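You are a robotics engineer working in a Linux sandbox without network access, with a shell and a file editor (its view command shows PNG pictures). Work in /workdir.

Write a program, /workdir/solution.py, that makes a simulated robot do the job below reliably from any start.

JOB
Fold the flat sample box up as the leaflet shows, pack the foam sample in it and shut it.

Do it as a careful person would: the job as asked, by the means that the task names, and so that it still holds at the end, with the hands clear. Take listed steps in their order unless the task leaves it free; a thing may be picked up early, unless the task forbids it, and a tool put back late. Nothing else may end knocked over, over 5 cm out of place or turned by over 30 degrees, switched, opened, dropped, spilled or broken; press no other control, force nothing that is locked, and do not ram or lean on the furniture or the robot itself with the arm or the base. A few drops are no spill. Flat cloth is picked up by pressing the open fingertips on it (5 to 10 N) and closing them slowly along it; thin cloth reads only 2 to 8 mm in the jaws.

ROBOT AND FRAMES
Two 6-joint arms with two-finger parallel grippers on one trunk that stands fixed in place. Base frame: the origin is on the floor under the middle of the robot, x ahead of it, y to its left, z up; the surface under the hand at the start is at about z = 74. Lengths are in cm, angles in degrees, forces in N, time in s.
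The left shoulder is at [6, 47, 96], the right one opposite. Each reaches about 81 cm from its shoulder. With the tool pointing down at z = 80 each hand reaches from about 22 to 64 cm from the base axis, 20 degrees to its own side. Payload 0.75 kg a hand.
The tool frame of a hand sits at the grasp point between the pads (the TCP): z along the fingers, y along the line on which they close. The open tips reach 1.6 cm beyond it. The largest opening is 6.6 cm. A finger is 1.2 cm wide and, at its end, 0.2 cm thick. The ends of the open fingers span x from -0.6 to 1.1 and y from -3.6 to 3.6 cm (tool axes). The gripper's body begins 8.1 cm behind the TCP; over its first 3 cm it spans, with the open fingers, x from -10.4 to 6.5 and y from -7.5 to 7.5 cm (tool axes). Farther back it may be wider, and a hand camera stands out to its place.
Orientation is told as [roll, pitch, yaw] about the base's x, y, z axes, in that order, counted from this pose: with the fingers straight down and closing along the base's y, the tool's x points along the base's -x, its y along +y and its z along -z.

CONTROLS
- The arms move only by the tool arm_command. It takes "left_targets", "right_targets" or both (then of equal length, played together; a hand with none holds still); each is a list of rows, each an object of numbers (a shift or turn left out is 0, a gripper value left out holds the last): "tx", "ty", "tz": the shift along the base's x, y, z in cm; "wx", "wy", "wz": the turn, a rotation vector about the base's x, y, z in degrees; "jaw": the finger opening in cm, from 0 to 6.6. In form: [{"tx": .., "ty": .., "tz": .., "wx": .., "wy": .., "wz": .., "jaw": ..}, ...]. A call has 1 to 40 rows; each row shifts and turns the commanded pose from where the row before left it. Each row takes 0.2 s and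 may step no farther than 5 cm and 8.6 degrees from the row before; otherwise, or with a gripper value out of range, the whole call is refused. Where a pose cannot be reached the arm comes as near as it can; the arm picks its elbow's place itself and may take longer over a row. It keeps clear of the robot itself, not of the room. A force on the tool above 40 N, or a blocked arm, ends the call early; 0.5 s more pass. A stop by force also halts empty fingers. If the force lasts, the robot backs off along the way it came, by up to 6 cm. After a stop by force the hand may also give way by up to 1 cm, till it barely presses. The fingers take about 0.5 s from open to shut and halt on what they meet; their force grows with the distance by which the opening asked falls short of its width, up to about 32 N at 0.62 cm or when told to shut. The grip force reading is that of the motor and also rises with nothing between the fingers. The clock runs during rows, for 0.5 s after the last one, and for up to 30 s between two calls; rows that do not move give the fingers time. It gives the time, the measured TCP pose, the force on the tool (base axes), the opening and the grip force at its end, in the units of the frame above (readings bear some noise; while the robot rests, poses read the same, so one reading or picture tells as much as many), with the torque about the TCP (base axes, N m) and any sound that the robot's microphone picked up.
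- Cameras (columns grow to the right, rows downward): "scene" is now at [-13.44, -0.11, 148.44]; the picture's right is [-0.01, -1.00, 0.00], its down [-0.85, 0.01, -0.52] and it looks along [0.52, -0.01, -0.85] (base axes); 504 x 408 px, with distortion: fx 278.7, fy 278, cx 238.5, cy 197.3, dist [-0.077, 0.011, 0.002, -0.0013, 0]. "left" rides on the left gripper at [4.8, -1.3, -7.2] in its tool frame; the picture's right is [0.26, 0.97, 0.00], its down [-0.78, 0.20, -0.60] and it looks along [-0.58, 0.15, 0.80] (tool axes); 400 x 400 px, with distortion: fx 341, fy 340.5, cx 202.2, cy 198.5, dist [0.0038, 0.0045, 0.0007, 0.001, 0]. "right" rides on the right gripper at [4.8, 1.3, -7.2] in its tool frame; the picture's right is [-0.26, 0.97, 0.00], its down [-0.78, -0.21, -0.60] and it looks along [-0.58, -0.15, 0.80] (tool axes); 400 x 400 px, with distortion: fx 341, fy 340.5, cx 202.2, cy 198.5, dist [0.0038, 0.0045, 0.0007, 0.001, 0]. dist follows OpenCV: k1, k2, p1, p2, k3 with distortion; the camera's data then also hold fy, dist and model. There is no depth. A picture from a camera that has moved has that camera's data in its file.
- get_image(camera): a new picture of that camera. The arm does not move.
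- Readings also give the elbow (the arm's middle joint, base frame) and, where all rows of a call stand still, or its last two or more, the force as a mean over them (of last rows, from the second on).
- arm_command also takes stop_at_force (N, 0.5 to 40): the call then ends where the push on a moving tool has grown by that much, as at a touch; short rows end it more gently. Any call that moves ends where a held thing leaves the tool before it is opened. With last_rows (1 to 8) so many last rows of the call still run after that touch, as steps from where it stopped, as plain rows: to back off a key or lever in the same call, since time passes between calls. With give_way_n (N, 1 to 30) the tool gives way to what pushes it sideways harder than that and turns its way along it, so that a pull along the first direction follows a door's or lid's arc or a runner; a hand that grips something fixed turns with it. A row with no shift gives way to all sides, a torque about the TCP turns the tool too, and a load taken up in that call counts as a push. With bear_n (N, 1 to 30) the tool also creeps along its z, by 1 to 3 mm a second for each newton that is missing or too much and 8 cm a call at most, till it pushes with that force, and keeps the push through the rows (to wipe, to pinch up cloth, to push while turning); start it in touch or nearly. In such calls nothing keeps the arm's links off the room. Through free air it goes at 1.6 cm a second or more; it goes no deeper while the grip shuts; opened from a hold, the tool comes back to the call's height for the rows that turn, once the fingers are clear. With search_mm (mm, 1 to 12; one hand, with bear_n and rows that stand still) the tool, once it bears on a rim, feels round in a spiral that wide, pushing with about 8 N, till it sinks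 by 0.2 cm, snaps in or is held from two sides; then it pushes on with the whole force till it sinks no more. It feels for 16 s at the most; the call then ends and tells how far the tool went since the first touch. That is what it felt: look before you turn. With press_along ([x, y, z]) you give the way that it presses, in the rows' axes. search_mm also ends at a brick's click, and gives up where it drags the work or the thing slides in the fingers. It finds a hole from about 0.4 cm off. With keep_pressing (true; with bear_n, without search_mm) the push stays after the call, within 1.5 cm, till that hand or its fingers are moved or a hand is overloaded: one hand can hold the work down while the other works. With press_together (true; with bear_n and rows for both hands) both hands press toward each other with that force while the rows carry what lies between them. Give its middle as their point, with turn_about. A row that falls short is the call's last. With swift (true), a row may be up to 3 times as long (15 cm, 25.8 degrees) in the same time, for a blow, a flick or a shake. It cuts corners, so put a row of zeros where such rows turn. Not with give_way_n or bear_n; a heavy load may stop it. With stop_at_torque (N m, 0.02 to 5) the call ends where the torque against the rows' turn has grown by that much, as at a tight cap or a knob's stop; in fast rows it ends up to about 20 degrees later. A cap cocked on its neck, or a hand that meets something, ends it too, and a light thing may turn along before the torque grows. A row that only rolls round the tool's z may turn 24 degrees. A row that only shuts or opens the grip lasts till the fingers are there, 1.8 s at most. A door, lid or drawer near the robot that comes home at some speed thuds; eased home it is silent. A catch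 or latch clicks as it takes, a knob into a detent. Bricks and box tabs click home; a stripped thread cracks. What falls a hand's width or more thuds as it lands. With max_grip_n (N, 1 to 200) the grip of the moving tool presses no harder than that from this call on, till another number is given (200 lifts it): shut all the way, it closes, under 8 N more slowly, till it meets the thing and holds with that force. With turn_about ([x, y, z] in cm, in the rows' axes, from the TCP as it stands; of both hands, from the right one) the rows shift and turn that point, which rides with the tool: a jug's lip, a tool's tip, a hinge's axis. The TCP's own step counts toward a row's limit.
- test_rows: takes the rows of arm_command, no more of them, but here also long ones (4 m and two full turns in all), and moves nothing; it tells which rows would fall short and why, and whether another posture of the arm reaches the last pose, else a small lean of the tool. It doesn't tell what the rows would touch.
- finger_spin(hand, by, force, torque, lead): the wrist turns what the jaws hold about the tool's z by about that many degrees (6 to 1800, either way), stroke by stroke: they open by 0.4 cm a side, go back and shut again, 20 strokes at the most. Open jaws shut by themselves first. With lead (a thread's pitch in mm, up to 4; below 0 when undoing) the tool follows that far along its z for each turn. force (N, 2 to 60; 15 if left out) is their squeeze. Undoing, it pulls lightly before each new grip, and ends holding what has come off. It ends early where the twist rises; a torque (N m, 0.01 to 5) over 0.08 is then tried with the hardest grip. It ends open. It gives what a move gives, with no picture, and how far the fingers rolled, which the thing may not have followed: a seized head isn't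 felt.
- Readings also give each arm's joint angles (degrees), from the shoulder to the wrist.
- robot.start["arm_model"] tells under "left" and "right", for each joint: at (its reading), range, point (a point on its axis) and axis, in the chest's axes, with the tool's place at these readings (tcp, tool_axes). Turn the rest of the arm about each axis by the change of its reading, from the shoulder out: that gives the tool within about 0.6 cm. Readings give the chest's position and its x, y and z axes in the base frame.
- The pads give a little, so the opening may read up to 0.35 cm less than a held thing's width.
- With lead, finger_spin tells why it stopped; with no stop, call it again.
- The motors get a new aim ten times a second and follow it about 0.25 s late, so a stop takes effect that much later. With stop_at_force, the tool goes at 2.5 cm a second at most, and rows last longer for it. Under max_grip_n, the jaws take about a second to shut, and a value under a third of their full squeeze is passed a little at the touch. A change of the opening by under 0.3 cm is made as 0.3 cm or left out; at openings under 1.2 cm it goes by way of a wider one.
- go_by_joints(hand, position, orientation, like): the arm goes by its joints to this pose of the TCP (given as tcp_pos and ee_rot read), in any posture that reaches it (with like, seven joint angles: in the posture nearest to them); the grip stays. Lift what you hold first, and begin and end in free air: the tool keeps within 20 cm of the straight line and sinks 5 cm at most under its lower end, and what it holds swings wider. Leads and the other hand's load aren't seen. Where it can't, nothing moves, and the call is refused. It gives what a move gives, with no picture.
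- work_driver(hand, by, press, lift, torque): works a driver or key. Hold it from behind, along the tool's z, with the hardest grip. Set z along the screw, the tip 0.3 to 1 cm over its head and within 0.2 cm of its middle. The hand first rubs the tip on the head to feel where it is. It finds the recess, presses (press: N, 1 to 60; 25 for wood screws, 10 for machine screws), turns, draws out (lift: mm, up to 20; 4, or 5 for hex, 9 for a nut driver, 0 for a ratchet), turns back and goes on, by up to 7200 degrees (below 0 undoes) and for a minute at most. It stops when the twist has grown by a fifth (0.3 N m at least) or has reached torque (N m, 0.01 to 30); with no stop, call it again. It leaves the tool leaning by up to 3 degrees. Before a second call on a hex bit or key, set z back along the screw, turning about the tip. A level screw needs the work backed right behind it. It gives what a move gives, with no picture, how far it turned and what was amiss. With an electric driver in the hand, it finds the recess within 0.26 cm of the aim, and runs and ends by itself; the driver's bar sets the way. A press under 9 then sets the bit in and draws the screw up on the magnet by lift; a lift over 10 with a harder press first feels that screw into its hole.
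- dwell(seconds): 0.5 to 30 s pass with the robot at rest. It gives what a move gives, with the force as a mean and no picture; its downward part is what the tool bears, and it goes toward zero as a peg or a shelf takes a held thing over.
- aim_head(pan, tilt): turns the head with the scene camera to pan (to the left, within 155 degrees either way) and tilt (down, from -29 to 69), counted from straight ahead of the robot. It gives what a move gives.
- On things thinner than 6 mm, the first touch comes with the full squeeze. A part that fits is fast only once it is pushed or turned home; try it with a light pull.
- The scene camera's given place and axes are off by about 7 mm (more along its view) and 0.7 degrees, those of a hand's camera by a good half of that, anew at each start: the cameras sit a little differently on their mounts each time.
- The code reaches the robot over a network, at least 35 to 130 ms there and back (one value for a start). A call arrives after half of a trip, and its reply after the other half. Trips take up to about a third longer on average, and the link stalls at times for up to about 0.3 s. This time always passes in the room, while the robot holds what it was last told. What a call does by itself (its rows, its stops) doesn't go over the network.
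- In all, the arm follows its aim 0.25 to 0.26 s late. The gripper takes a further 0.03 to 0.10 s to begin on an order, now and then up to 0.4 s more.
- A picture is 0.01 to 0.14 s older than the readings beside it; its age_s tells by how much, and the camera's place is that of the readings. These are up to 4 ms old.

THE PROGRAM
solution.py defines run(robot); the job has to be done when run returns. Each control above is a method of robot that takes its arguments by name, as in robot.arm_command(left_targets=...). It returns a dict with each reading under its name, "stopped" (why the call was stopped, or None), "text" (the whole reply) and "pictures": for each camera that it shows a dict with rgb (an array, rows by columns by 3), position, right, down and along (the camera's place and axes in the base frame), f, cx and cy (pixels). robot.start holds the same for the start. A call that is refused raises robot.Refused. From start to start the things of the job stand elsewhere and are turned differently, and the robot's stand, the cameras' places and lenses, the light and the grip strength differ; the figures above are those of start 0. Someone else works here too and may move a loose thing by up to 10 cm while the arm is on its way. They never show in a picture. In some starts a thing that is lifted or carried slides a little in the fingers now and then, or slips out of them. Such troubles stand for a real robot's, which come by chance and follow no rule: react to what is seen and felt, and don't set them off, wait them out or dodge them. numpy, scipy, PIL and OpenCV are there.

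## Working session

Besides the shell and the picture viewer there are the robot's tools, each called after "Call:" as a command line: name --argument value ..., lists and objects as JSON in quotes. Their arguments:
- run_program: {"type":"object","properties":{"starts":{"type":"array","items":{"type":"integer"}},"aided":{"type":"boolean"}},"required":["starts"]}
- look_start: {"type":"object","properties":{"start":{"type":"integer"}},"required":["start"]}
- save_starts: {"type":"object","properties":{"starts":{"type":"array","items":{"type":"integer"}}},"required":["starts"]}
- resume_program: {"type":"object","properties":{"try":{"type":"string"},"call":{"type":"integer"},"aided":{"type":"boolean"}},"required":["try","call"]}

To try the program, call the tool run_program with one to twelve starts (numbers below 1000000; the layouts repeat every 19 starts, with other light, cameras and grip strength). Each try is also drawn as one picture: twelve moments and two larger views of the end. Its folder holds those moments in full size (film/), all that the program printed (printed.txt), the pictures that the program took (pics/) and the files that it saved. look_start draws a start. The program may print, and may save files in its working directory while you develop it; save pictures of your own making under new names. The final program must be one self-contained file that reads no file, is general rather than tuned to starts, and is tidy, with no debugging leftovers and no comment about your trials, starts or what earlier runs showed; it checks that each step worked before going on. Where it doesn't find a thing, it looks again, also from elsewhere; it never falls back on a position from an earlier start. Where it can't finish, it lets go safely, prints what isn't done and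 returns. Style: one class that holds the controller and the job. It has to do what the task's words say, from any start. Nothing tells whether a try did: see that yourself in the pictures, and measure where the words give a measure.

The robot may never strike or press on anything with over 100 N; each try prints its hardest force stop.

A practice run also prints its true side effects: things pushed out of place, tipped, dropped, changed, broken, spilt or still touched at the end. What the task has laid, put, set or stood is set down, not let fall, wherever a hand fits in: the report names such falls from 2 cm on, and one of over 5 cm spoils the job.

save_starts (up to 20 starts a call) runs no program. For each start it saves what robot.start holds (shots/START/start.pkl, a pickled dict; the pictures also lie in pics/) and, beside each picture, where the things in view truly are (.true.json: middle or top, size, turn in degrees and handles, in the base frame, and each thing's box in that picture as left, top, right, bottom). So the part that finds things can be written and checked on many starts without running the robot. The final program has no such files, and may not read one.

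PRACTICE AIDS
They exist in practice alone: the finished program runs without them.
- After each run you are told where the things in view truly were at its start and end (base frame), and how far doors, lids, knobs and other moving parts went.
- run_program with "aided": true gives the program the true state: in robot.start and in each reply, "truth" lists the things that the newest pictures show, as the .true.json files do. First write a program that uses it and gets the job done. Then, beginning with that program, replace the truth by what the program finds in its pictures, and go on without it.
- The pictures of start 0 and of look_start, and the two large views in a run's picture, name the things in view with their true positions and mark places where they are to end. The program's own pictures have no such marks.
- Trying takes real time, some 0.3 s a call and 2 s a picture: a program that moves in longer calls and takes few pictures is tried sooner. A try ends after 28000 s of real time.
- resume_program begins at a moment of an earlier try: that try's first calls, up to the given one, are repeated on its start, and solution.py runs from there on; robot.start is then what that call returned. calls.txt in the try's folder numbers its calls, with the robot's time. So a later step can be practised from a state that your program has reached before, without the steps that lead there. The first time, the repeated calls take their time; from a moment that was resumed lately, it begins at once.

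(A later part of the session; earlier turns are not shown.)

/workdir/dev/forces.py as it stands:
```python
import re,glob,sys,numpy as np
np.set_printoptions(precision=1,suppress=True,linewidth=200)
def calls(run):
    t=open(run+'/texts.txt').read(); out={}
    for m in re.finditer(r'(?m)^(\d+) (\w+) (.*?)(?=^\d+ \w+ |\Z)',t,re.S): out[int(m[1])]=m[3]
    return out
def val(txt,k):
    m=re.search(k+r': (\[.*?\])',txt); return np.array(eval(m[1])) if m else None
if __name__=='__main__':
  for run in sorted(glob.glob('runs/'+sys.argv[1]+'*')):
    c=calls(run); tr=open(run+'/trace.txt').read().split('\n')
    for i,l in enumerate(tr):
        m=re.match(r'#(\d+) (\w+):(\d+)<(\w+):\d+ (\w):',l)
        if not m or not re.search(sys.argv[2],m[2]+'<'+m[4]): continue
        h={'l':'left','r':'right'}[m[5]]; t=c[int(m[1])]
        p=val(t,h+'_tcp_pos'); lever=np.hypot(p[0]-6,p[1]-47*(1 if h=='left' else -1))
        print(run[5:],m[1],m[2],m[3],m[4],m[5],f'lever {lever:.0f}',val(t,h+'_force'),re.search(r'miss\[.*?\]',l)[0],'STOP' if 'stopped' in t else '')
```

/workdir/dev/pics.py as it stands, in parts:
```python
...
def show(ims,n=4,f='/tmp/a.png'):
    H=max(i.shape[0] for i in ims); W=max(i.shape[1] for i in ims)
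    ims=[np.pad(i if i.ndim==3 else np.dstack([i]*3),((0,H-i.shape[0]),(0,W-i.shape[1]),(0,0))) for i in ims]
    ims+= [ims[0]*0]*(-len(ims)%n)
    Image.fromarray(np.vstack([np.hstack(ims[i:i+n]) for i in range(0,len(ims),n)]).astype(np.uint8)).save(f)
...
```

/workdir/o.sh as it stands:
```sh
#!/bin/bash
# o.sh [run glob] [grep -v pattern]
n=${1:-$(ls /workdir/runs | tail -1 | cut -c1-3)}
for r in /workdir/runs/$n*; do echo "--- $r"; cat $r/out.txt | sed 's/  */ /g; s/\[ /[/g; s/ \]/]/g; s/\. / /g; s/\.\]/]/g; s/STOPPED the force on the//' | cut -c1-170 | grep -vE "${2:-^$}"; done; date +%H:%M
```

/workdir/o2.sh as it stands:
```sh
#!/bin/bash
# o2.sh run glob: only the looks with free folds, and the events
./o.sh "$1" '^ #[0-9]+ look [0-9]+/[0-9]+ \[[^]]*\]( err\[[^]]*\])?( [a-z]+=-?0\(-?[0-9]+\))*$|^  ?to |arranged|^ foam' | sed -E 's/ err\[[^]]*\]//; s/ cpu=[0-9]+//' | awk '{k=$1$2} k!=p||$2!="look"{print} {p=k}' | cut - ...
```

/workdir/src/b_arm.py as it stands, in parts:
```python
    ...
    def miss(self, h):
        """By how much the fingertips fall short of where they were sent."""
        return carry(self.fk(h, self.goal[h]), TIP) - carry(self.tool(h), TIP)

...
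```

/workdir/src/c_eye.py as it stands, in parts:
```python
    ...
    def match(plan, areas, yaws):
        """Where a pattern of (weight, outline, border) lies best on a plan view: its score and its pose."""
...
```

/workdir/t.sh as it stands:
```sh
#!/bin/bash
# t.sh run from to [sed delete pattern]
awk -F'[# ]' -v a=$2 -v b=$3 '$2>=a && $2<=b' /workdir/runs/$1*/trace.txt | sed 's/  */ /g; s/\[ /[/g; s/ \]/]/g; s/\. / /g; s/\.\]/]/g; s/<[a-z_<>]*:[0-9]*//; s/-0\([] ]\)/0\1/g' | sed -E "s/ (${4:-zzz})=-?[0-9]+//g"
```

```bash
cd /workdir && ./o2.sh '085_start38' | sed -n '/prepare_lid/,/pack_foam/p';  ./o2.sh '085_start47' | sed -n '/prepare_lid/,/pack_foam/p'
```

```text
== prepare_lid call 371 t=818
 #372 look 385/4 [36.4 4.5 0.5] back=5(-0) lid=-5(0) flap=-0(0) fw=-0(1) nw=4(3)
 #395 look 271/31 [36.6 4.4 -0.3] back=29(25) lid=29(34) flap=4(2) fw=-1(1) nw=2(3)
 drag to [36.2 6 15]
 #409 look 420/10 [36.2 6.1 15.1] back=29(24) lid=28(33) flap=2(2) fw=1(1) nw=2(3)
 #424 look 402/39 [36.9 6.1 15.4] back=22(24) lid=34(34) flap=-4(-3) fw=87(90) nw=-4(3)
 #436 look 366/45 [37.4 6.2 15.6] back=23(25) lid=36(34) flap=-24(-3) fw=93(90) nw=92(89)
 #442 STOPPED stopped in row 25 (left hand): the force on the tool passed its limit at 48 N (the readings are from after the stop)
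 LET GO <run_path>.Stuck: a move ended early: stopped in row 25 (left hand): the force on the tool passed its limit at 48 N (the r
== prepare_lid2 call 447 t=1023
 #448 look 524/13 [36.9 6.3 14.7] back=8(7) lid=32(32) flap=-34(-37) fw=87(90) nw=91(89)
 drag to [36.2 2.2 4]
 #461 look 511/18 [36.4 2.2 4] back=8(8) lid=31(31) flap=-33(-37) fw=87(90) nw=91(89)
 #476 look 407/10 [36.3 2.3 4.1] back=4(5) lid=27(24) flap=64(66) fw=87(90) nw=90(89)
== pack_foam call 479 t=1098
== prepare_lid call 272 t=621
 #273 look 463/2 [37.4 1.5 1.1] back=3(-0) lid=-2(0) flap=-1(0) fw=-0(1) nw=2(1)
 #298 look 283/41 [37.5 1.6 1.3] back=29(25) lid=25(30) flap=5(3) fw=1(1) nw=0(1)
 drag to [31.9 -7.2 0]
 #314 look 354/20 [31.7 -7.4 -0.9] back=30 lid=23(30) flap=4(3) fw=-0(1) nw=1(1)
 drag to [31.9 -6.2 0]
 #325 look 351/20 [31.8 -6.1 -0.3] back=30 lid=23(29) flap=4(3) fw=0(1) nw=1(1)
 LET GO <run_path>.Stuck: the left hand has no room
== prepare_lid2 call 333 t=769
 #334 look 352/21 [31.8 -6.1 -0.4] back=30 lid=23(29) flap=4(3) fw=-0(1) nw=1(1)
 drag to [37.5 5.2 15]
 #346 look 407/12 [37.7 5.4 14.6] back=29(24) lid=24(29) flap=3(3) fw=-0(1) nw=-0(1)
 #359 look 369/27 [38 5.3 14.7] back=23(24) lid=29(29) flap=-5(-3) fw=85(89) nw=-6(1)
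 #371 look 324/33 [38.6 5.3 15.7] back=23(25) lid=32(30) flap=-23(-3) fw=84(89) nw=90(88)
 #382 look 302/56 [38.8 5.2 13.7] back=38(29) lid=24(45) flap=67(1) fw=81(89) nw=100(88)
 drag to [31.2 2.2 0]
 #389 look 329/90 [37.9 5.7 14.3] back=33(10) lid=38(26) fw=50(89) nw=26(88)
 #397 look 484/1 [30.1 2.6 0.9] back=11(10) lid=24(26) flap=-0(1) fw=87(89) nw=90(88)
 drag to [31.2 2.2 0]
 #410 look 500/1 [31.1 2.3 0.2] back=12(10) lid=24(26) flap=4(1) fw=87(89) nw=91(88)
 #425 look 356/13 [31.1 2.6 -0.5] back=8(7) lid=25(26) flap=2(-5) fw=91(94) nw=91(88)
 #436 look 390/15 [31.1 2.6 -0.6] back=7(8) lid=24(22) flap=64(67) fw=92(94) nw=91(88)
== pack_foam call 439 t=1043
```

```bash
cd /workdir && grep -n -B0 -A0 'short by' runs/085_start42/texts.txt | cut -c1-420; ./t.sh 085_start42 273 298 'fs|ns|ffe|nfe|fbe|nbe|fw|nw'; ./t.sh 085_start42 345 354 'fs|ns|ffe|nfe|fbe|nbe'; grep -l 'short by' runs/08[345]*/texts.txt
```

```text
4969:left hand out of reach, approached as far as the arm can: row 5 (row 5: the arm would meet the other arm; short by 0.9 cm and 0.0 degrees)
--
6013:left hand out of reach, approached as far as the arm can: row 4 (row 4: the arm can't take that pose from this posture; short by 0.5 cm and 0.0 degrees)
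--
6035:left hand out of reach, approached as far as the arm can: row 2 (row 2: the arm can't take that pose from this posture; short by 1.6 cm and 1.0 degrees)
--
6227:left hand out of reach, approached as far as the arm can: row 3 (row 3: the arm can't take that pose from this posture; short by 1.3 cm and 0.0 degrees)
--
6440:left hand out of reach, approached as far as the arm can: row 3 (row 3: joint 6 at its end (1 is at the shoulder); short by 1.5 cm and 2.0 degrees)
#274 travel:450 l:[-9.3 -8.6 9.1] miss[0 0.1 -0.2] j3.48 [37.2 1.1 12.9] front=90 top=74 inner=106
#275 latch:1663 l:[-9.3 -8.5 6.5] miss[0.1 -0.1 0] j3.48 [37.2 1.1 12.9] front=90 top=74 inner=106
#276 latch:1667 l:[-9.3 -8.2 4.3] miss[0.2 -0.4 1.1] j3.48 [37.2 1 12.9] front=90 top=74 inner=106
#277 latch:1667 l:[-9.3 -7.9 2.5] miss[0.2 -0.7 2.8] j3.48 [37.2 1 12.9] front=90 top=74 inner=106
#278 latch:1669 r:[3.9 -9.2 0.5] miss[0.3 0.4 0.6] j1.52 [37.2 1 12.9] front=90 top=73 inner=105
#279 latch:1667 l:[-9.5 -7.3 1] miss[0.5 -1.2 4.4] j3.48 [37.2 1 12.9] front=90 top=73 inner=105
#280 latch:1663 l:[-9.2 -8 5.6] miss[0 -0.3 0.9] j3.48 [37.2 1 12.9] front=90 top=73 inner=105
#281 settle:366 l:[-9.1 -8.4 6.8] miss[-0.2 0.1 -0.4] j3.48 [37.2 1 12.9] front=90 top=73 inner=105
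#282 settle:366 l:[-9.2 -8.3 6.7] miss[0 0 -0.2] j3.48 [37.2 1 12.9] front=90 top=73 inner=105
#283 settle:366 l:[-9.4 -8.3 6.3] miss[0.2 0 0.2] j3.48 [37.2 1 12.9] front=90 top=73 inner=105
#284 latch:1667 l:[-9.2 -8 4.7] miss[0 -0.3 0.7] j3.48 [37.2 1 12.9] front=90 top=73 inner=105
#285 latch:1667 l:[-9.6 -7.5 2.5] miss[0.5 -0.8 2.9] j3.48 [37.2 1 12.9] front=90 top=73 inner=105
#286 latch:1667 l:[-9.6 -7 1.1] miss[0.6 -1.2 4.3] j3.48 [37.2 1 12.9] front=90 top=73 inner=105
#287 latch:1663 l:[-9.2 -8.8 6.2] miss[0 -0.1 0.2] j3.48 [37.2 0.9 12.9] front=90 top=73 inner=105
#288 settle:366 l:[-9.1 -8.9 6.5] miss[-0.1 -0.1 0] j3.48 [37.2 0.9 12.9] front=90 top=73 inner=105
#289 latch:1667 l:[-9.3 -8.9 5.1] miss[0.1 0 0.3] j3.48 [37.2 0.9 13.1] front=90 top=74 inner=104
#290 latch:1667 l:[-9.3 -9.2 5.1] miss[-0.1 0.3 0.3] j3.48 [37.2 0.8 13.2] tilt 4 front=90 top=74 inner=104 back=-3 lid=-2
#291 latch:1667 l:[-9.3 -9.4 5.1] miss[-0.1 0.5 0.3] j3.48 [37.2 0.8 13.2] tilt 5 front=90 top=74 inner=104 back=-3 lid=-2
#292 lift_off:1172 l:[-9 -9 11.5] miss[-0.2 0.1 0.9] j3.48 [37.3 0.7 13.4] front=90 top=74 inner=104
#293 let_go:1848 l:[-9.3 -6.9 20] miss[-0.2 0.3 -1.5] j3.48 [37.3 0.7 13.4] front=90 top=74 inner=104
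#294 travel:450 l:[3.1 38.2 29.2] miss[-0.1 0 -0.8] j3.48 [37.3 0.7 13.4] front=90 top=74 inner=104
#295 travel:450 l:[2.6 39.3 29.8] miss[-0.1 0 -1.4] j3.48 [37.3 0.7 13.4] front=90 top=74 inner=104
#296 let_go:1848 r:[3.8 -9.2 7.3] miss[0.2 0.1 0.5] j1.52 [37.2 0.7 13.2] front=90 top=73 inner=104
#297 travel:450 r:[-14.8 -38.9 28.4] miss[0.2 0.2 0] j1.52 [37.2 0.6 13.2] front=90 top=73 inner=104
#346 travel:450 l:[-11.2 25.6 23.7] miss[0 -0.2 -1.4] j3.48 [37.1 -0.2 5.7] front=90 top=74 inner=107 back=26 lid=18 flap=-3 fw=92 nw=1
#347 travel:450 l:[-15.3 29.6 18.8] miss[-0.3 -0.6 -1] j3.48 [37.1 -0.2 5.7] front=90 top=74 inner=107 back=26 lid=18 flap=-3 fw=92 nw=1
#348 roll:1215 l:[-13.6 26.6 14.6] miss[1.1 -3.2 -2.5] j3.48 [37.1 -0.2 5.7] front=90 top=74 inner=107 back=26 lid=18 flap=-3 fw=92 nw=1
#349 let_go:1848 l:[-13.7 26.8 14.4] miss[-2.4 3.3 5.9] j3.48 [37.1 -0.2 5.7] front=90 top=74 inner=107 back=26 lid=18 flap=-3 fw=92 nw=1
#350 let_go:1848 l:[-14.8 28.7 21.4] miss[0.1 -0.1 -0.4] j3.48 [37.1 -0.2 5.7] front=90 top=74 inner=107 back=26 lid=18 flap=-3 fw=92 nw=1
#351 travel:450 l:[-1.8 40.8 28.1] miss[-0.3 -0.2 0.3] j3.48 [37.1 -0.3 5.9] front=90 top=74 inner=107 back=26 lid=18 flap=-3 fw=92 nw=1
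#352 let_go:1848 r:[-0.1 -9 8.8] miss[0.2 0 0] j6.6 [37 -1 5.4] front=52 top=50 inner=61 back=26 lid=18 flap=-3 fw=92 nw=1
#353 travel:450 r:[-9.3 -39.1 28.6] miss[-0.2 0 -0.2] j6.6 [37 -1 5.5] front=52 top=50 inner=61 back=26 lid=18 flap=-3 fw=92 nw=1
runs/085_start42/texts.txt
```

```bash
cd /workdir && cat dev/vw.py; python3 dev/vw.py 085_start40:402 085_start40:403 085_start40:400
```

```text
exec(open('/workdir/dev/pics.py').read())
def replay(run,ns):
    f=glob.glob(f'/workdir/runs/{run}*/log.pkl')[0]; L=pickle.load(open(f,'rb')); b=mk(int(f.split('start')[1].split('/')[0].split('_')[0])%19)
    for l in L:
        v=b.develop(dict(l['view']))
        if l['n'] in ns:
            b.mount[v['name']]=l['mount']; b.offset=l['offset']; yield b,v,l
if __name__=='__main__':
    ims=[]
    for a in sys.argv[1:]:
        run,ns=a.split(':'); raw=ns.endswith('r')
        for b,v,l in replay(run,eval('['+ns.rstrip('r')+']')):
            box,fold=l.get('fit',(l['box'],l['fold']))
            ims.append(v['rgb'] if v['name']!='scene' else overlay(b,v,l['eye'],box,fold,4,raw=raw))
    show(ims,2)
```

```bash
cd /workdir && python3 - <<'E'
exec(open('dev/vw.py').read().split("if __name__")[0])
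L=pickle.load(open('runs/085_start40/log.pkl','rb'))
ims=[l['view']['rgb'] for l in L if l['n'] in (402,403)]
print([(l['n'],l['view']['name']) for l in L if 399<l['n']<406])
show(ims,2)
E
python3 - <<'E'
import sys; sys.path.insert(0,'/workdir/dev')
from forces import *
c=calls('/workdir/runs/085_start42')
for n in (273,274,275,276,291,346,347,348,349): print(n,val(c[n],'left_joint angles'),val(c[n],'left_tcp_pos'),val(c[n],'left_force'))
E
grep sightings runs/085_start4[0237]/out.txt; grep -n 'left_joint' runs/085_start42/texts.txt | head -1
```

```text
[(400, 'scene'), (402, 'scene'), (403, 'right')]
273 None None None
274 [ 67.2  41.2   0.   72.5  -0.2  41.3 167.1] [29.4 -8.4 84.4] [-4.3 11.8  1.6]
275 [ 67.2  43.8   0.   72.9  -0.2  39.  167.3] [29.3 -8.4 81.8] [ 0.3 -1.9  3.3]
276 [ 67.2  46.1   0.   72.7  -0.5  38.3 167.2] [29.2 -8.1 79.6] [-1.8  2.8  3.1]
291 [ 67.4  46.7   0.   70.4  -0.5  38.3 166.9] [29.5 -9.2 80.4] [-4.5  9.3 25.2]
346 [ 59.5 -38.2   0.  145.6 -14.7  33.5 -82.2] [22.4 24.8 99.1] [ 4.2 -6.1  2. ]
347 [ 62.7 -54.    0.  165.8 -16.5  21.3 -91.1] [17.8 28.6 94. ] [ 3.3 -6.4  2. ]
348 [ 60.4 -30.9   0.  165.3 -90.7   4.  -16.3] [19.7 25.6 89.9] [0.9 4.2 0.2]
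349 [ 60.5 -30.9   0.  165.3 -79.8   4.2 -27.7] [19.6 25.8 89.7] [ 6.1 -2.8  0.4]
runs/085_start40/out.txt: sightings [7, 7] cost 16 [-0.6 -0.1  0.1  2.8  0.3  0.5] [-1.   0.   0.1  1.2  2.2 -2. ] table [48.  16.5 -1. ] leaflet [54. 20. -3.]
runs/085_start42/out.txt: sightings [7, 7] cost 42 [-0.2 -0.2  0.4  1.7 -0.3  0.4] [-1.3 -0.1 -0.1  2.3  3.6  2.2] table [52.5  6.  -1. ] leaflet [60.5  5.5 -4. ]
runs/085_start43/out.txt: sightings [7, 7] cost 20 [ 1.  -0.2  0.3 -1.8 -1.5 -2.8] [-0.5 -0.1 -0.   1.   0.1  3.2] table [42.  26.   3.5] leaflet [52.  32.  -5.5]
runs/085_start47/out.txt: sightings [7, 7] cost 14 [-0.9 -0.2  0.2  3.  -0.4  3.6] [-0.1  0.2 -0.2 -0.2  0.5 -0.7] table [48.5 11.   0.5] leaflet [55.  18.5  2.5]
8:left_joint angles: [44.5, 22.9, 0.0, 74.9, 0.0, 82.8, 44.3]
```

View /tmp/a.png

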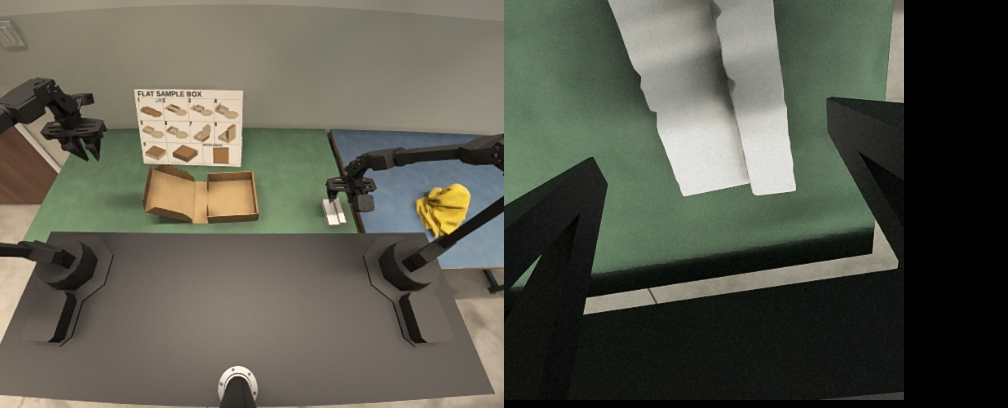

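```bash
cd /workdir && for r in runs/08[345]*; do n=$(grep -o '#[0-9]* heard click' $r/out.txt | head -1 | tr -dc 0-9); [ -z "$n" ] && continue; echo "$r click@$n $(grep "look" $r/out.txt | awk -F'[# ]' -v n=$n '$3<n' | tail -1 | grep -o 'err\[[^]]*\]' | tr -s ' ')"; grep -E "^#[0-9]+ latch" $r/trace.txt | sed 's/  */ /g; s/\[ /[/g; s/ \]/]/g; s/\. / /g; s/\.\]/]/g; s/<[a-z_<>]*:[0-9]*//; s/latch:[0-9]* //' | sed -E 's/ (fs|ns|ffe|nfe|fbe|nbe|fw|nw|front)=-?[0-9]+//g; s/ j[0-9.]+ \[[^]]*\]//; s/miss\[[^]]*\]//; s/top=/t/; s/inner=/i/' | head -6 | tr '\n' ';'; echo; done; grep -E '#273 look' runs/085_start42/out.txt
```

```text
runs/083_start27 click@315 err[-0.4 0.3 0.5]
#312 l:[-9.2 -8.7 6.4]  t74 i106;#313 l:[-9.4 -8.6 5.2]  t74 i106;#314 l:[-9.4 -8.8 5.2]  tilt 1 t75 i105 back=-1;#315 r:[4.2 -9.1 0.8]  tilt 1 t95 i84 back=-2;#317 r:[4.1 -9.1 7.7]  t95 i84;
runs/083_start35 click@331 err[-0. 0.2 0. ]
#325 l:[-9.3 -8.6 6.7]  t72 i108 flap=-1;#329 l:[-9.3 -8.7 5.3]  tilt 1 t73 i107 back=-1 flap=-1;#330 l:[-9.3 -8.9 5.3]  tilt 2 t75 i105 back=-3 lid=-1 flap=-1;#331 r:[4 -8.8 1]  tilt 3 t91 i88 back=-3 lid=-2 flap=-1;#333 r:[3.8 -9.1 7.7]  t91 i88 flap=-1;
runs/084_start39 click@318 err[0.3 0.5 0.6]
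#312 l:[-9.2 -8.8 6.5]  t74 i106;#316 l:[-9.3 -8.7 5.5]  t74 i106;#317 l:[-9.3 -8.8 5.5]  tilt 1 t76 i105 back=-2;#318 r:[4.2 -8.9 1]  tilt 1 t95 i85 back=-2;#320 r:[4.2 -9.1 7.7]  t95 i85;
runs/084_start41 click@416 err[-0.2 0. 0.1]
#410 l:[-9.1 -8.5 6.5]  t74 i106;#414 l:[-9.3 -8.6 5.4]  t75 i106;#415 l:[-9.3 -8.8 5.3]  tilt 3 t78 i102 back=-3 lid=-1;#416 r:[4 -9.3 0.6]  tilt 3 t91 i89 back=-4 lid=-2;#418 r:[3.8 -9.4 7.2]  t91 i89;
runs/084_start50 click@365 err[ 0.8 0.1 -0.1]
#361 l:[-9.2 -8.4 6.5]  t72 i108;#363 l:[-9.2 -8.5 5.3]  t72 i108;#364 l:[-9.2 -8.8 5.3]  tilt 3 t75 i105 back=-3 lid=-1;#365 r:[4.4 -9 0.9]  tilt 4 t91 i88 back=-4 lid=-2;#367 r:[4.3 -9.1 7.8]  t91 i88;
runs/085_start38 click@366 err[-0.1 0.2 0.5]
#363 l:[-9.3 -8.6 6.4]  t74 i106;#364 l:[-9.2 -8.7 5.3]  tilt 1 t75 i105 back=-1;#365 l:[-9.2 -8.8 5.2]  tilt 2 t77 i104 back=-2 lid=-1;#366 r:[4.3 -9.1 0.8]  tilt 3 t93 i87 back=-3 lid=-1;#368 r:[4.3 -9.1 7.6]  t93 i87;
runs/085_start40 click@286 err[-0.5 -0.2 -0.2]
#283 l:[-9.3 -8.6 6.5]  t76 i104;#284 l:[-9.4 -8.4 5.1]  t77 i103;#285 l:[-9.4 -8.7 5.1]  tilt 2 t80 i100 back=-3 lid=-1;#286 r:[4.1 -9 0.7]  tilt 2 t93 i86 back=-3 lid=-1;#288 r:[3.9 -9.2 7.6]  t93 i86;
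runs/085_start44 click@391 err[-0. -0.3 -0.8]
#372 l:[-9.2 -8.2 5.8]  t75 i106;#376 l:[-9.3 -8.2 4.7]  tilt 1 t76 i104 back=-1;#377 l:[-9.5 -7.4 1.7]  t77 i104;#378 r:[4.2 -8.9 0.8]  t77 i102;#379 l:[-9.6 -7 0.1]  t77 i102;#380 l:[-9.4 -7.8 5.2]  t77 i102;
runs/085_start45 click@257 err[0.1 0.6 0.7]
#254 l:[-9.3 -8.6 6.5]  t74 i106;#255 l:[-9.2 -8.6 5.4]  tilt 1 t75 i106 back=-1;#256 l:[-9.1 -8.8 5.3]  tilt 2 t77 i103 back=-3 lid=-1;#257 r:[3.9 -9.1 0.7]  tilt 4 t92 i88 back=-3 lid=-2;#259 r:[4 -9.2 7.6]  t92 i88;
runs/085_start47 click@267 err[ 0.1 -0.1 0.1]
#263 l:[-9.4 -8.5 6.5]  t74 i106;#265 l:[-9.2 -8.7 5.3]  t75 i106;#266 l:[-9.2 -8.8 5.3]  tilt 1 t75 i105 back=-1;#267 r:[3.8 -9.1 0.5]  tilt 2 t94 i85 back=-2 lid=-1;#269 r:[4.1 -9 7.7]  t94 i85;
runs/085_start48 click@255 err[0.2 0.6 0.7]
#250 l:[-9.3 -8.7 6.5]  t74 i107;#253 l:[-9.3 -8.5 5.2]  tilt 1 t74 i106;#254 l:[-9.3 -8.8 5.1]  tilt 4 t79 i101 back=-3 lid=-2;#255 r:[4.1 -9 0.8]  tilt 4 t90 i89 back=-4 lid=-2;#257 r:[4 -9.1 7.6]  t90 i89;
 #273 look 232/15 [36.7  1.  12.3] err[-0.5 -0.1 -0.8] top=90(74) inner=90(106)
```

```bash
cd /workdir && ./t.sh 085_start44 368 395 'fs|ns|ffe|nfe|fbe|nbe|fw|nw|front'; python3 - <<'E'
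import sys; sys.path.insert(0,'/workdir/dev')
from forces import *
for r,ns in (('085_start44',range(388,393)),('085_start42',range(288,292)),('085_start48',range(253,256))):
  c=calls('/workdir/runs/'+r)
  for n in ns: print(r,n,val(c[n],'left_force'),val(c[n],'right_force'))
E
```

```text
#369 lift_off:1172 l:[-9.4 1.9 9.1] miss[-0.1 0.1 0.2] j2.98 [36.9 -6.7 13.6] top=74 inner=106
#371 travel:450 l:[-9.2 -8.4 9.2] miss[0 -0.1 -0.3] j3.49 [36.9 -6.7 13.5] top=75 inner=106
#372 latch:1663 l:[-9.2 -8.2 5.8] miss[0.1 -0.4 0.6] j3.49 [36.9 -6.7 13.4] top=75 inner=106
#373 settle:366 l:[-9.3 -8.2 5.7] miss[0.1 -0.3 0.8] j3.49 [36.9 -6.7 13.4] top=75 inner=106
#374 settle:366 l:[-9.4 -8.2 5.7] miss[0.2 -0.3 0.8] j3.49 [36.9 -6.7 13.4] top=75 inner=106
#375 settle:366 l:[-9.3 -8.2 5.7] miss[0.1 -0.3 0.8] j3.49 [36.9 -6.7 13.4] top=75 inner=106
#376 latch:1667 l:[-9.3 -8.2 4.7] miss[0.2 -0.3 0.7] j3.49 [36.9 -6.7 13.4] tilt 1 top=76 inner=104 back=-1
#377 latch:1667 l:[-9.5 -7.4 1.7] miss[0.5 -1.1 3.7] j3.49 [36.9 -6.7 13.5] top=77 inner=104
#378 latch:1669 r:[4.2 -8.9 0.8] miss[0 0.1 0.3] j1.54 [36.9 -6.7 13.4] top=77 inner=102
#379 latch:1667 l:[-9.6 -7 0.1] miss[0.7 -1.5 5.3] j3.49 [36.9 -6.7 13.4] top=77 inner=102
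#380 latch:1663 l:[-9.4 -7.8 5.2] miss[0.3 -0.5 1.2] j3.49 [36.9 -6.7 13.4] top=77 inner=102
#381 settle:366 l:[-9.1 -8.1 6.2] miss[-0.1 -0.3 0.3] j3.49 [36.9 -6.7 13.4] top=77 inner=102
#382 settle:366 l:[-9.2 -8.1 6] miss[0 -0.2 0.5] j3.49 [36.9 -6.7 13.4] top=77 inner=102
#383 settle:366 l:[-9.2 -8.1 6] miss[0 -0.2 0.5] j3.49 [36.9 -6.7 13.4] top=77 inner=102
#384 latch:1667 l:[-9.3 -7.8 3.9] miss[0.2 -0.5 1.5] j3.49 [36.9 -6.7 13.4] top=77 inner=102
#385 latch:1667 l:[-9.2 -7.2 2] miss[0.2 -1.1 3.3] j3.49 [36.9 -6.7 13.4] top=77 inner=102
#386 latch:1667 l:[-9.5 -6.7 0.3] miss[0.5 -1.5 5.1] j3.49 [36.9 -6.7 13.4] top=77 inner=102
#387 latch:1663 l:[-9.2 -8.3 5.5] miss[0.1 -0.6 0.9] j3.49 [36.9 -6.7 13.4] top=77 inner=102
#388 settle:366 l:[-9.4 -8.5 5.7] miss[0.2 -0.4 0.8] j3.49 [36.9 -6.7 13.4] top=77 inner=102
#389 settle:366 l:[-9.1 -8.4 5.6] miss[0 -0.5 0.8] j3.49 [36.9 -6.7 13.4] top=77 inner=102
#390 settle:366 l:[-9.3 -8.5 5.6] miss[0.2 -0.4 0.9] j3.49 [36.9 -6.7 13.4] top=77 inner=102
#391 latch:1667 l:[-9.3 -8.6 4.8] miss[0.1 -0.3 0.5] j3.49 [36.9 -6.7 13.4] tilt 1 top=88 inner=91 back=-2
#392 lift_off:1172 l:[-9.4 -8 9.1] miss[0.3 -0.8 3.2] j3.49 [36.9 -6.7 13.5] top=88 inner=91
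#393 latch:1674 r:[4.1 -9.1 7.5] miss[0.1 0.3 0.5] j3.04 [36.9 -6.7 13.5] top=88 inner=91
#394 travel:450 r:[-13.2 -31 28.5] miss[0 0.2 -0.1] j3.04 [36.9 -6.7 13.5] top=88 inner=91
#395 travel:450 l:[12 29.1 29] miss[-0.1 0.1 0.3] j3.49 [36.9 -6.7 13.5] top=88 inner=91
085_start44 388 [-7.5 19.3  1.3] [-0.4 -1.6  2.3]
085_start44 389 [-3.2  8.8  1.7] [-0.2 -1.3  2.8]
085_start44 390 [ 0.8 -5.   1.5] [-1.   0.   2.6]
085_start44 391 [-5.4 16.1  8.7] [-0.4 -0.9  1.8]
085_start44 392 [-1.1  0.2 -4.1] [-0.3 -0.7  2.7]
085_start42 288 [-0.7 -0.1 -5.9] [-4.1 -5.   1.8]
085_start42 289 [ 1.6 -2.3  4.5] [-4.5 -4.2  1.2]
085_start42 290 [-6.2  9.  15.7] [-3.7 -4.6  2.6]
085_start42 291 [-4.5  9.3 25.2] [-3.8 -4.7  1.5]
085_start48 253 [ 0.2 -1.3  8.2] [ 1.6 -0.3  0.1]
085_start48 254 [-6.3 13.4 17.2] [ 1.7 -0.2  0.4]
085_start48 255 [-4.7  8.8 13.9] [ -8.6 -10.9   3. ]
```

```bash
cd /workdir && python3 - <<'E'
import pickle,glob,numpy as np
np.set_printoptions(precision=1,suppress=True,linewidth=200)
for r in sorted(glob.glob('runs/08[45]*')):
    o=[]
    for st in ('raise_sides','fold_front','prepare_lid','shut_lid'):
        try: c=pickle.load(open(f'{r}/ck_{st}.pkl','rb'))
        except: continue
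        o.append(' '.join(str(np.abs(c['bias'][h]).max().round(1))+'j'+str(np.abs(c['bias'][h]).argmax()+1) for h in ('left','right')))
    print(r[5:],' | '.join(o))
E
./t.sh 085_start44 340 369 'fs|ns|ffe|nfe|fbe|nbe|fw|nw' | cut -c1-110; grep -c . runs/085_start44/texts.txt;  grep -vE '^[0-9]+ |^(left|right)_|^chest|^head|^$' runs/085_start44/texts.txt | cut -c1-100 | sed 's/[0-9.-]\+/N/g' | sort | uniq -c | sort -rn | head
```

```text
084_start39 0.2j6 0.4j2 | 0.5j1 0.3j5 | 0.5j1 0.7j3 | 1.2j1 0.7j6
084_start41 0.6j3 0.3j1 | 0.9j5 0.8j3 | 0.7j5 0.5j3 | 0.3j5 0.9j3
084_start43 1.2j1 0.5j4
084_start50 0.6j6 0.5j6 | 0.6j5 0.7j6 | 0.4j1 1.1j4 | 0.6j5 0.9j3
085_start38 0.4j2 0.8j6 | 1.2j6 1.0j3 | 0.8j4 0.6j6 | 0.7j3 0.6j2
085_start40 0.3j3 0.3j5 | 0.6j6 0.4j4 | 0.6j6 0.4j3
085_start42 0.5j6 0.6j3 | 0.8j3 0.5j6 | 1.2j3 0.6j6 | 1.0j5 0.3j1
085_start43 0.4j6 0.5j5
085_start44 0.7j2 0.6j6 | 0.3j2 0.6j5 | 0.4j5 0.4j5 | 0.6j2 0.4j2
085_start45 0.3j2 0.6j6 | 0.7j6 0.6j6 | 0.5j1 0.8j3 | 1.0j6 0.6j6
085_start47 0.6j3 0.5j4 | 0.4j6 0.4j4 | 0.4j2 0.4j3 | 0.3j2 0.7j6
085_start48 0.5j2 0.4j5 | 0.7j2 0.5j6 | 0.7j2 0.6j4 | 0.5j2 0.7j6
#340 lift_off:1172 l:[-9.5 5.1 9.2] miss[-0.2 -0.2 0.1] j2.98 [37.3 -6.6 13.2]
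#341 travel:450 l:[3.8 46.8 28.8] miss[0 0 -0.4] j2.98 [37.4 -6.7 12.8]
#343 travel:450 l:[-9.9 2.1 7.4] miss[0.1 -0.1 0.6] j3.97 [37.3 -6.6 13.2]
#345 pinch:1164 l:[-9.7 2.1 2.3] miss[-0.1 -0.1 0] j3.97 [37.3 -6.6 13.2]
#346 settle:366 l:[-9.8 2 2.4] miss[0 0 -0.1] j3.97 [37.3 -6.6 13.2]
#347 pinch:1166 l:[-9.7 1.9 2.4] miss[-0.1 0 -0.1] j0.06 [37.1 -6.7 13.2]
#349 travel:450 r:[-2.9 -18.9 7.1] miss[-0.1 0 0.5] j6.59 [37.1 -6.7 13.2]
#350 fold_front:1614 r:[-3.2 -18.7 3.3] miss[0.2 0 0] j6.59 [37.1 -6.7 13.2]
#351 settle:366 r:[-2.9 -18.7 3.3] miss[0 -0.1 0] j6.59 [37.1 -6.7 13.2]
#352 fold_front:1616 l:[-8.8 2.1 6.1] miss[0 -0.2 0.2] j0.06 [37.2 -6.4 12.7] tilt 10 back=2
#353 fold_front:1617 r:[-2.8 -16.6 3.1] miss[-0.2 0 0.1] j6.59 [37.2 -6.5 12.9] tilt 11 back=2
#354 fold_front:1618 l:[-9.8 2 2.5] miss[0 0.1 -0.2] j0.06 [36.8 -6.7 13.1] front=5 top=2 inner=2
#355 fold_front:1620 l:[-9.8 2 2.3] miss[0 0 0] j0.06 [36.8 -6.7 13.1] front=6 top=2 inner=2
#356 fold_front:1622 r:[-3.2 -6.7 11.8] miss[0.2 0 0.1] j6.59 [36.8 -6.7 12.8] front=87 top=7 inner=6
#358 fold_front:1624 r:[-3 -24 6.5] miss[0 0.1 0.1] j6.59 [36.8 -6.8 12.6] front=45 top=1 inner=1
#360 tuck_inner_wall:1641 r:[4.4 -23.1 2.8] miss[0.1 0 -0.1] j4.03 [36.8 -6.8 12.6] front=45 top=1 inner=1
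#361 tuck_inner_wall:1642 r:[4.6 -7.3 5.6] miss[-0.1 -0.1 -0.4] j5.82 [36.9 -6.8 12.9] front=90 top=48 inner=1
#362 tuck_inner_wall:1642 r:[4.6 -7.3 4.8] miss[0 -0.1 -0.1] j5.44 [36.9 -6.8 12.9] front=90 top=65 inner=13
#363 tuck_inner_wall:1646 r:[4.6 -7.5 3.9] miss[-0.1 0.1 0.2] j5.15 [36.9 -6.8 12.9] front=89 top=87 inner=13
#364 tuck_inner_wall:1646 r:[4.6 -7.6 3.5] miss[-0.1 0.1 0.1] j4.48 [36.9 -6.8 12.9] front=88 top=94 inner=25
#365 tuck_inner_wall:1646 r:[4.7 -7.8 2.6] miss[-0.2 0.1 0] j3.9 [36.9 -6.8 12.9] front=89 top=98 inner=33
#366 tuck_inner_wall:1646 r:[4.6 -7.9 1.9] miss[-0.1 -0.2 -0.1] j3.33 [36.9 -6.8 12.9] front=89 top=99 inner=4
#367 tuck_inner_wall:1647 r:[4.7 -8.6 1.6] miss[-0.1 -0.2 -0.5] j1.15 [36.8 -6.8 13.2] front=90 top=79 inner=9
#369 lift_off:1172 l:[-9.4 1.9 9.1] miss[-0.1 0.1 0.2] j2.98 [36.9 -6.7 13.6] front=90 top=74 inner=106
9719
    277 right joints allow a turn about the tool's z of: [N, N]
    158 left joints allow a turn about the tool's z of: [N, N]
      1 heard: click, click
```

```bash
cd /workdir && python3 - <<'E'
import sys,pickle; sys.path.insert(0,'/workdir/dev')
from forces import *
c=calls('/workdir/runs/085_start44')
for n in (369,371,372,373,374,375,376,380,381,382,383,387,388,389,390,391,392,395): print(n,val(c[n],'left_joint angles'),val(c[n],'left_tcp_pos'),val(c[n],'left_force'),val(c[n],'left_moment')*10,val(c[n],"left joints allow a turn about the tool's z of"))
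print(pickle.load(open('shots/6/start.pkl','rb'))['arm_model']['left']['range'])
E
sed -n '/^372 /,/^373 /p' runs/085_start44/texts.txt | head -24; head -3 runs/085_start44/calls.txt | cut -c1-200; sed -n '372,376p' runs/085_start44/calls.txt | cut -c1-400
```

```text
369 [ 68.4  43.1   0.   66.3  -0.4  57.6 -12.6] [27.3 -6.5 84.4] [-0.6  0.4 -5.8] [-2.1 -0.5  0.1] [ 160. -180.]
371 [ 70.3  61.8   0.   33.1  -3.5  61.5 170.2] [ 29.7 -15.8  84.1] [-8.1 20.4 -0.1] [-1.9 -1.2 -0.1] [100.   0.]
372 [ 70.4  64.7   0.   33.4  -4.   59.7 171.3] [ 29.6 -15.6  80.7] [ 1.3 -1.9  2.4] [2.4 0.6 0.2] [340.   0.]
373 [ 70.4  65.3   0.   32.4  -3.8  60.2 170.4] [ 29.6 -15.7  80.6] [-6.6 21.3  0.3] [-2.3 -1.4 -0.2] [340.   0.]
374 [ 70.4  65.3   0.   32.5  -3.5  60.1 170.4] [ 29.5 -15.7  80.6] [ 0.7 -0.5  3.1] [2.7 0.3 0.2] [340.   0.]
375 [ 70.4  65.3   0.   32.4  -3.8  60.2 171. ] [ 29.5 -15.7  80.5] [-3.9 11.5  1.6] [-0.8  0.3  0. ] [340.   0.]
376 [ 70.4  65.8   0.   33.4  -3.6  58.6 170.7] [ 29.5 -15.7  79.7] [-6.6 20.5  8.4] [-0.8 -2.1  0.7] [340.   0.]
380 [ 70.4  64.5   0.   34.7  -3.6  59.4 170.5] [ 29.4 -15.3  80.2] [ 3.1 -8.2 -3.6] [-2.6  0.1  0.1] [100.   0.]
381 [ 70.3  63.8   0.   34.6  -4.1  59.2 170.9] [ 29.6 -15.5  81.1] [  4.6 -13.9  -3.7] [1.4 1.1 0.1] [100.   0.]
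382 [ 70.3  64.1   0.   34.3  -3.8  59.3 170.9] [ 29.6 -15.6  80.9] [-7.2 19.6  1. ] [-1.8 -1.3 -0.3] [340.   0.]
383 [ 70.3  64.3   0.   34.   -3.8  59.4 170.4] [ 29.6 -15.6  80.8] [-6.9 20.9  2.2] [-1.8 -2.  -0.1] [340.   0.]
387 [ 70.4  66.    0.   31.3  -4.1  60.8 171. ] [ 29.6 -15.8  80.5] [-1.   1.  -4.8] [-2.5 -0.1  0. ] [100.   0.]
388 [ 70.4  66.5   0.   30.1  -3.5  61.3 170.3] [ 29.5 -15.9  80.6] [-7.5 19.3  1.3] [-1.7 -1.2  0.1] [340.   0.]
389 [ 70.4  66.6   0.   29.9  -4.3  61.5 170.9] [ 29.8 -15.9  80.5] [-3.2  8.8  1.7] [-0.3  0.2  0. ] [340.   0.]
390 [ 70.4  66.6   0.   30.   -3.7  61.2 170.5] [ 29.6 -16.   80.5] [ 0.8 -5.   1.5] [2.5 0.3 0.3] [340.   0.]
391 [ 70.4  67.5   0.   29.7  -3.7  60.6 170.6] [ 29.6 -16.1  79.8] [-5.4 16.1  8.7] [ 0.5 -0.5  0.2] [340.   0.]
392 [ 70.5  66.4   0.   23.1  -3.9  70.3 170.6] [ 29.4 -15.5  84.1] [-1.1  0.2 -4.1] [-2.1 -1.5 -0.1] [90.  0.]
395 [32.3  9.6  0.  81.  -2.4 84.7 61.1] [ 42.4  25.  104.4] [ 9.4 -6.1  3.4] [-0.8 -2.2  0.3] [ 230. -110.]
[[-175.0, 175.0], [-104.0, 70.0], [0.0, 0.0], [2.0, 178.0], [-175.0, 175.0], [-105.0, 126.0], [-175.0, 175.0]]
372 arm_command clock: 808.5
left_tcp_pos: [29.58, -15.61, 80.73]
left_ee_rot: [-7.7, 21.1, 98.2]
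left_force: [1.3, -1.9, 2.4]
left_moment: [0.24, 0.06, 0.02]
left_opening: 3.49
left_finger_force: 0.0
left_joint angles: [70.4, 64.7, 0.0, 33.4, -4.0, 59.7, 171.3]
left_elbow: [16.0, 19.08, 103.4]
right_tcp_pos: [43.51, -13.99, 77.43]
right_ee_rot: [0.6, -0.6, 8.7]
right_force: [-3.9, -4.5, 13.3]
right_moment: [0.06, -0.05, 0.07]
right_opening: 0.54
right_finger_force: 22.9
right_joint angles: [41.3, 42.6, 0.0, 81.0, 0.2, 55.5, 32.4]
right_elbow: [24.58, -30.72, 114.01]
left joints allow a turn about the tool's z of: [340.0, 0.0]
chest position: [-0.0, 0.02, 95.99]
chest axes: [[1.0, 0.0, 0.0002], [0.0, 1.0, 0.0], [-0.0002, 0.0, 1.0]]
head pan, tilt: [0.0, 56.1]
373 arm_command clock: 809.3
1 2.6 s arm_command
2 8.6 s arm_command
3 9.7 s aim_head
372 808.5 s arm_command
373 809.3 s arm_command
374 810.1 s arm_command
375 811.1 s arm_command
376 812.3 s arm_command
```

```bash
cd /workdir && python3 - <<'E'
import sys,pickle; sys.path.insert(0,'/workdir/dev')
from forces import *
R=[]
for run in sorted(glob.glob('runs/08[2345]*')):
    c=calls(run)
    for l in open(run+'/trace.txt'):
        m=re.match(r'#(\d+) (\w+):\d+\S* (\w):.*?miss(\[.*?\])',l)
        if not m or m[2]!='settle': continue
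        h={'l':'left','r':'right'}[m[3]]; q=val(c[int(m[1])],h+'_joint angles')
        R.append((run[5:],int(m[1]),np.linalg.norm(np.array(m[4][1:-1].split(),float)),q))
Q=np.array([r[3] for r in R]); M=np.array([r[2] for r in R])
for name,v,edges in (('q7',np.abs(Q[:,6]),(0,150,160,165,168,170,172,176)),('q2',Q[:,1],(-60,0,50,55,60,62,64,66,71)),('elbow',Q[:,3],(20,30,33,36,40,50,120,140,150,180)),('q6',Q[:,5],(0,15,20,30,100,110,120,127))):
    print(name,*[f'{a}-{b}: {((v>=a)&(v<b)).sum()} {np.median(M[(v>=a)&(v<b)]) if ((v>=a)&(v<b)).any() else 0:.2f};' for a,b in zip(edges,edges[1:])])
for r in R:
    if r[2]>0.6: print(*r[:2],round(r[2],1),r[3])
E
```

```text
q7 0-150: 1013 0.22; 150-160: 41 0.17; 160-165: 19 0.24; 165-168: 8 0.19; 168-170: 0 0.00; 170-172: 9 0.86; 172-176: 0 0.00;
q2 -60-0: 52 0.36; 0-50: 739 0.20; 50-55: 118 0.20; 55-60: 121 0.22; 60-62: 30 0.31; 62-64: 20 0.30; 64-66: 5 0.86; 66-71: 5 0.92;
elbow 20-30: 1 0.94; 30-33: 5 0.88; 33-36: 3 0.54; 36-40: 2 0.20; 40-50: 77 0.30; 50-120: 829 0.20; 120-140: 121 0.20; 140-150: 34 0.32; 150-180: 18 0.44;
q6 0-15: 0 0.00; 15-20: 10 0.37; 20-30: 143 0.22; 30-100: 937 0.22; 100-110: 0 0.00; 110-120: 0 0.00; 120-127: 0 0.00;
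082_start13 72 0.7 [ 38.4  32.8   0.  102.3  23.7  35.5 102.9]
082_start13 342 0.7 [ 78.1 -20.2   0.  153.  -61.5  22.4 -37.6]
082_start8 87 0.7 [43.9 38.8  0.  90.1  5.5 46.2 19.6]
082_start8 419 0.6 [  66.5   61.5    0.    49.   -16.8   60.4 -115.9]
082_start8 420 0.6 [  66.5   61.5    0.    48.9  -16.1   60.5 -115.9]
082_start8 421 0.6 [  66.5   61.4    0.    49.   -16.1   60.4 -116.1]
083_start27 176 0.6 [ 37.   43.5   0.   82.2  14.6  36.8 137. ]
083_start31 77 0.7 [  46.    31.9    0.   111.4   57.2   31.7 -105.8]
083_start31 180 0.6 [50.3 58.9  0.  48.8 -3.3 75.1 -9.3]
083_start31 201 0.7 [ 49.6  59.7   0.   47.   -3.1  76.5 -11.4]
083_start31 202 0.7 [ 49.6  60.    0.   46.3  -3.1  76.9 -11.4]
083_start31 203 0.6 [ 49.6  60.    0.   46.5  -3.1  76.3 -11.2]
084_start41 184 0.8 [ 54.6  60.4   0.   46.9  -6.6  48.5 -11.8]
084_start43 65 1.0 [ 37.   23.8   0.  125.4 -17.7  41.8 140.8]
084_start43 66 0.9 [ 36.8  23.8   0.  125.2 -17.7  41.8 140.9]
084_start43 67 0.9 [ 36.8  23.7   0.  125.2 -18.   41.8 140.8]
084_start50 134 0.6 [ 43.6  44.4   0.   80.6  20.1  49.2 107. ]
085_start38 310 0.9 [ 53.5  61.    0.   50.8  29.1  48.2 117.5]
085_start38 428 0.7 [ 81.  -22.2   0.  159.1 -74.6  23.5 -18.4]
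085_start38 430 0.8 [ 81.2 -22.4   0.  159.2 -74.7  24.  -18.5]
085_start38 453 0.8 [ 68.6  58.4   0.   53.  -23.2  67.4  88.5]
085_start40 363 0.7 [ 84.7  -6.7   0.  140.  -58.6  33.8 -19.7]
085_start42 303 1.0 [ 44.   49.3   0.   67.8  13.8  46.4 136.5]
085_start42 304 1.2 [ 44.   49.3   0.   67.7  13.8  46.3 136.5]
085_start42 305 1.1 [ 43.7  49.4   0.   67.7  13.8  46.3 136.5]
085_start42 321 0.7 [ -7.   24.7   0.  140.5  73.6  52.4 -69.2]
085_start42 322 0.8 [ -7.1  24.7   0.  140.5  73.2  52.3 -69. ]
085_start42 323 0.9 [ -7.   24.8   0.  141.   73.6  52.3 -69.1]
085_start42 337 0.8 [ 10.4  37.    0.   82.7  46.   80.4 -12.8]
085_start42 338 0.9 [ 10.4  37.    0.   82.7  46.1  80.3 -12.9]
085_start42 339 0.8 [ 10.5  37.1   0.   82.7  46.1  80.3 -12.9]
085_start42 382 0.7 [ 45.8  58.1   0.   48.5  -2.   72.7 139.7]
085_start44 373 0.9 [ 70.4  65.3   0.   32.4  -3.8  60.2 170.4]
085_start44 374 0.9 [ 70.4  65.3   0.   32.5  -3.5  60.1 170.4]
085_start44 375 0.9 [ 70.4  65.3   0.   32.4  -3.8  60.2 171. ]
085_start44 388 0.9 [ 70.4  66.5   0.   30.1  -3.5  61.3 170.3]
085_start44 389 0.9 [ 70.4  66.6   0.   29.9  -4.3  61.5 170.9]
085_start44 390 1.0 [ 70.4  66.6   0.   30.   -3.7  61.2 170.5]
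085_start47 363 0.8 [  75.4  -21.7    0.   163.2 -102.5   19.9   -0.2]
085_start47 365 0.7 [  75.6  -21.9    0.   163.4 -101.5   20.2   -1.2]
085_start48 62 0.7 [ 55.2  62.    0.   51.1  31.7  50.8 117.6]
085_start48 312 0.7 [ 73.7 -13.9   0.  145.7 -42.   17.6 -58.1]
```

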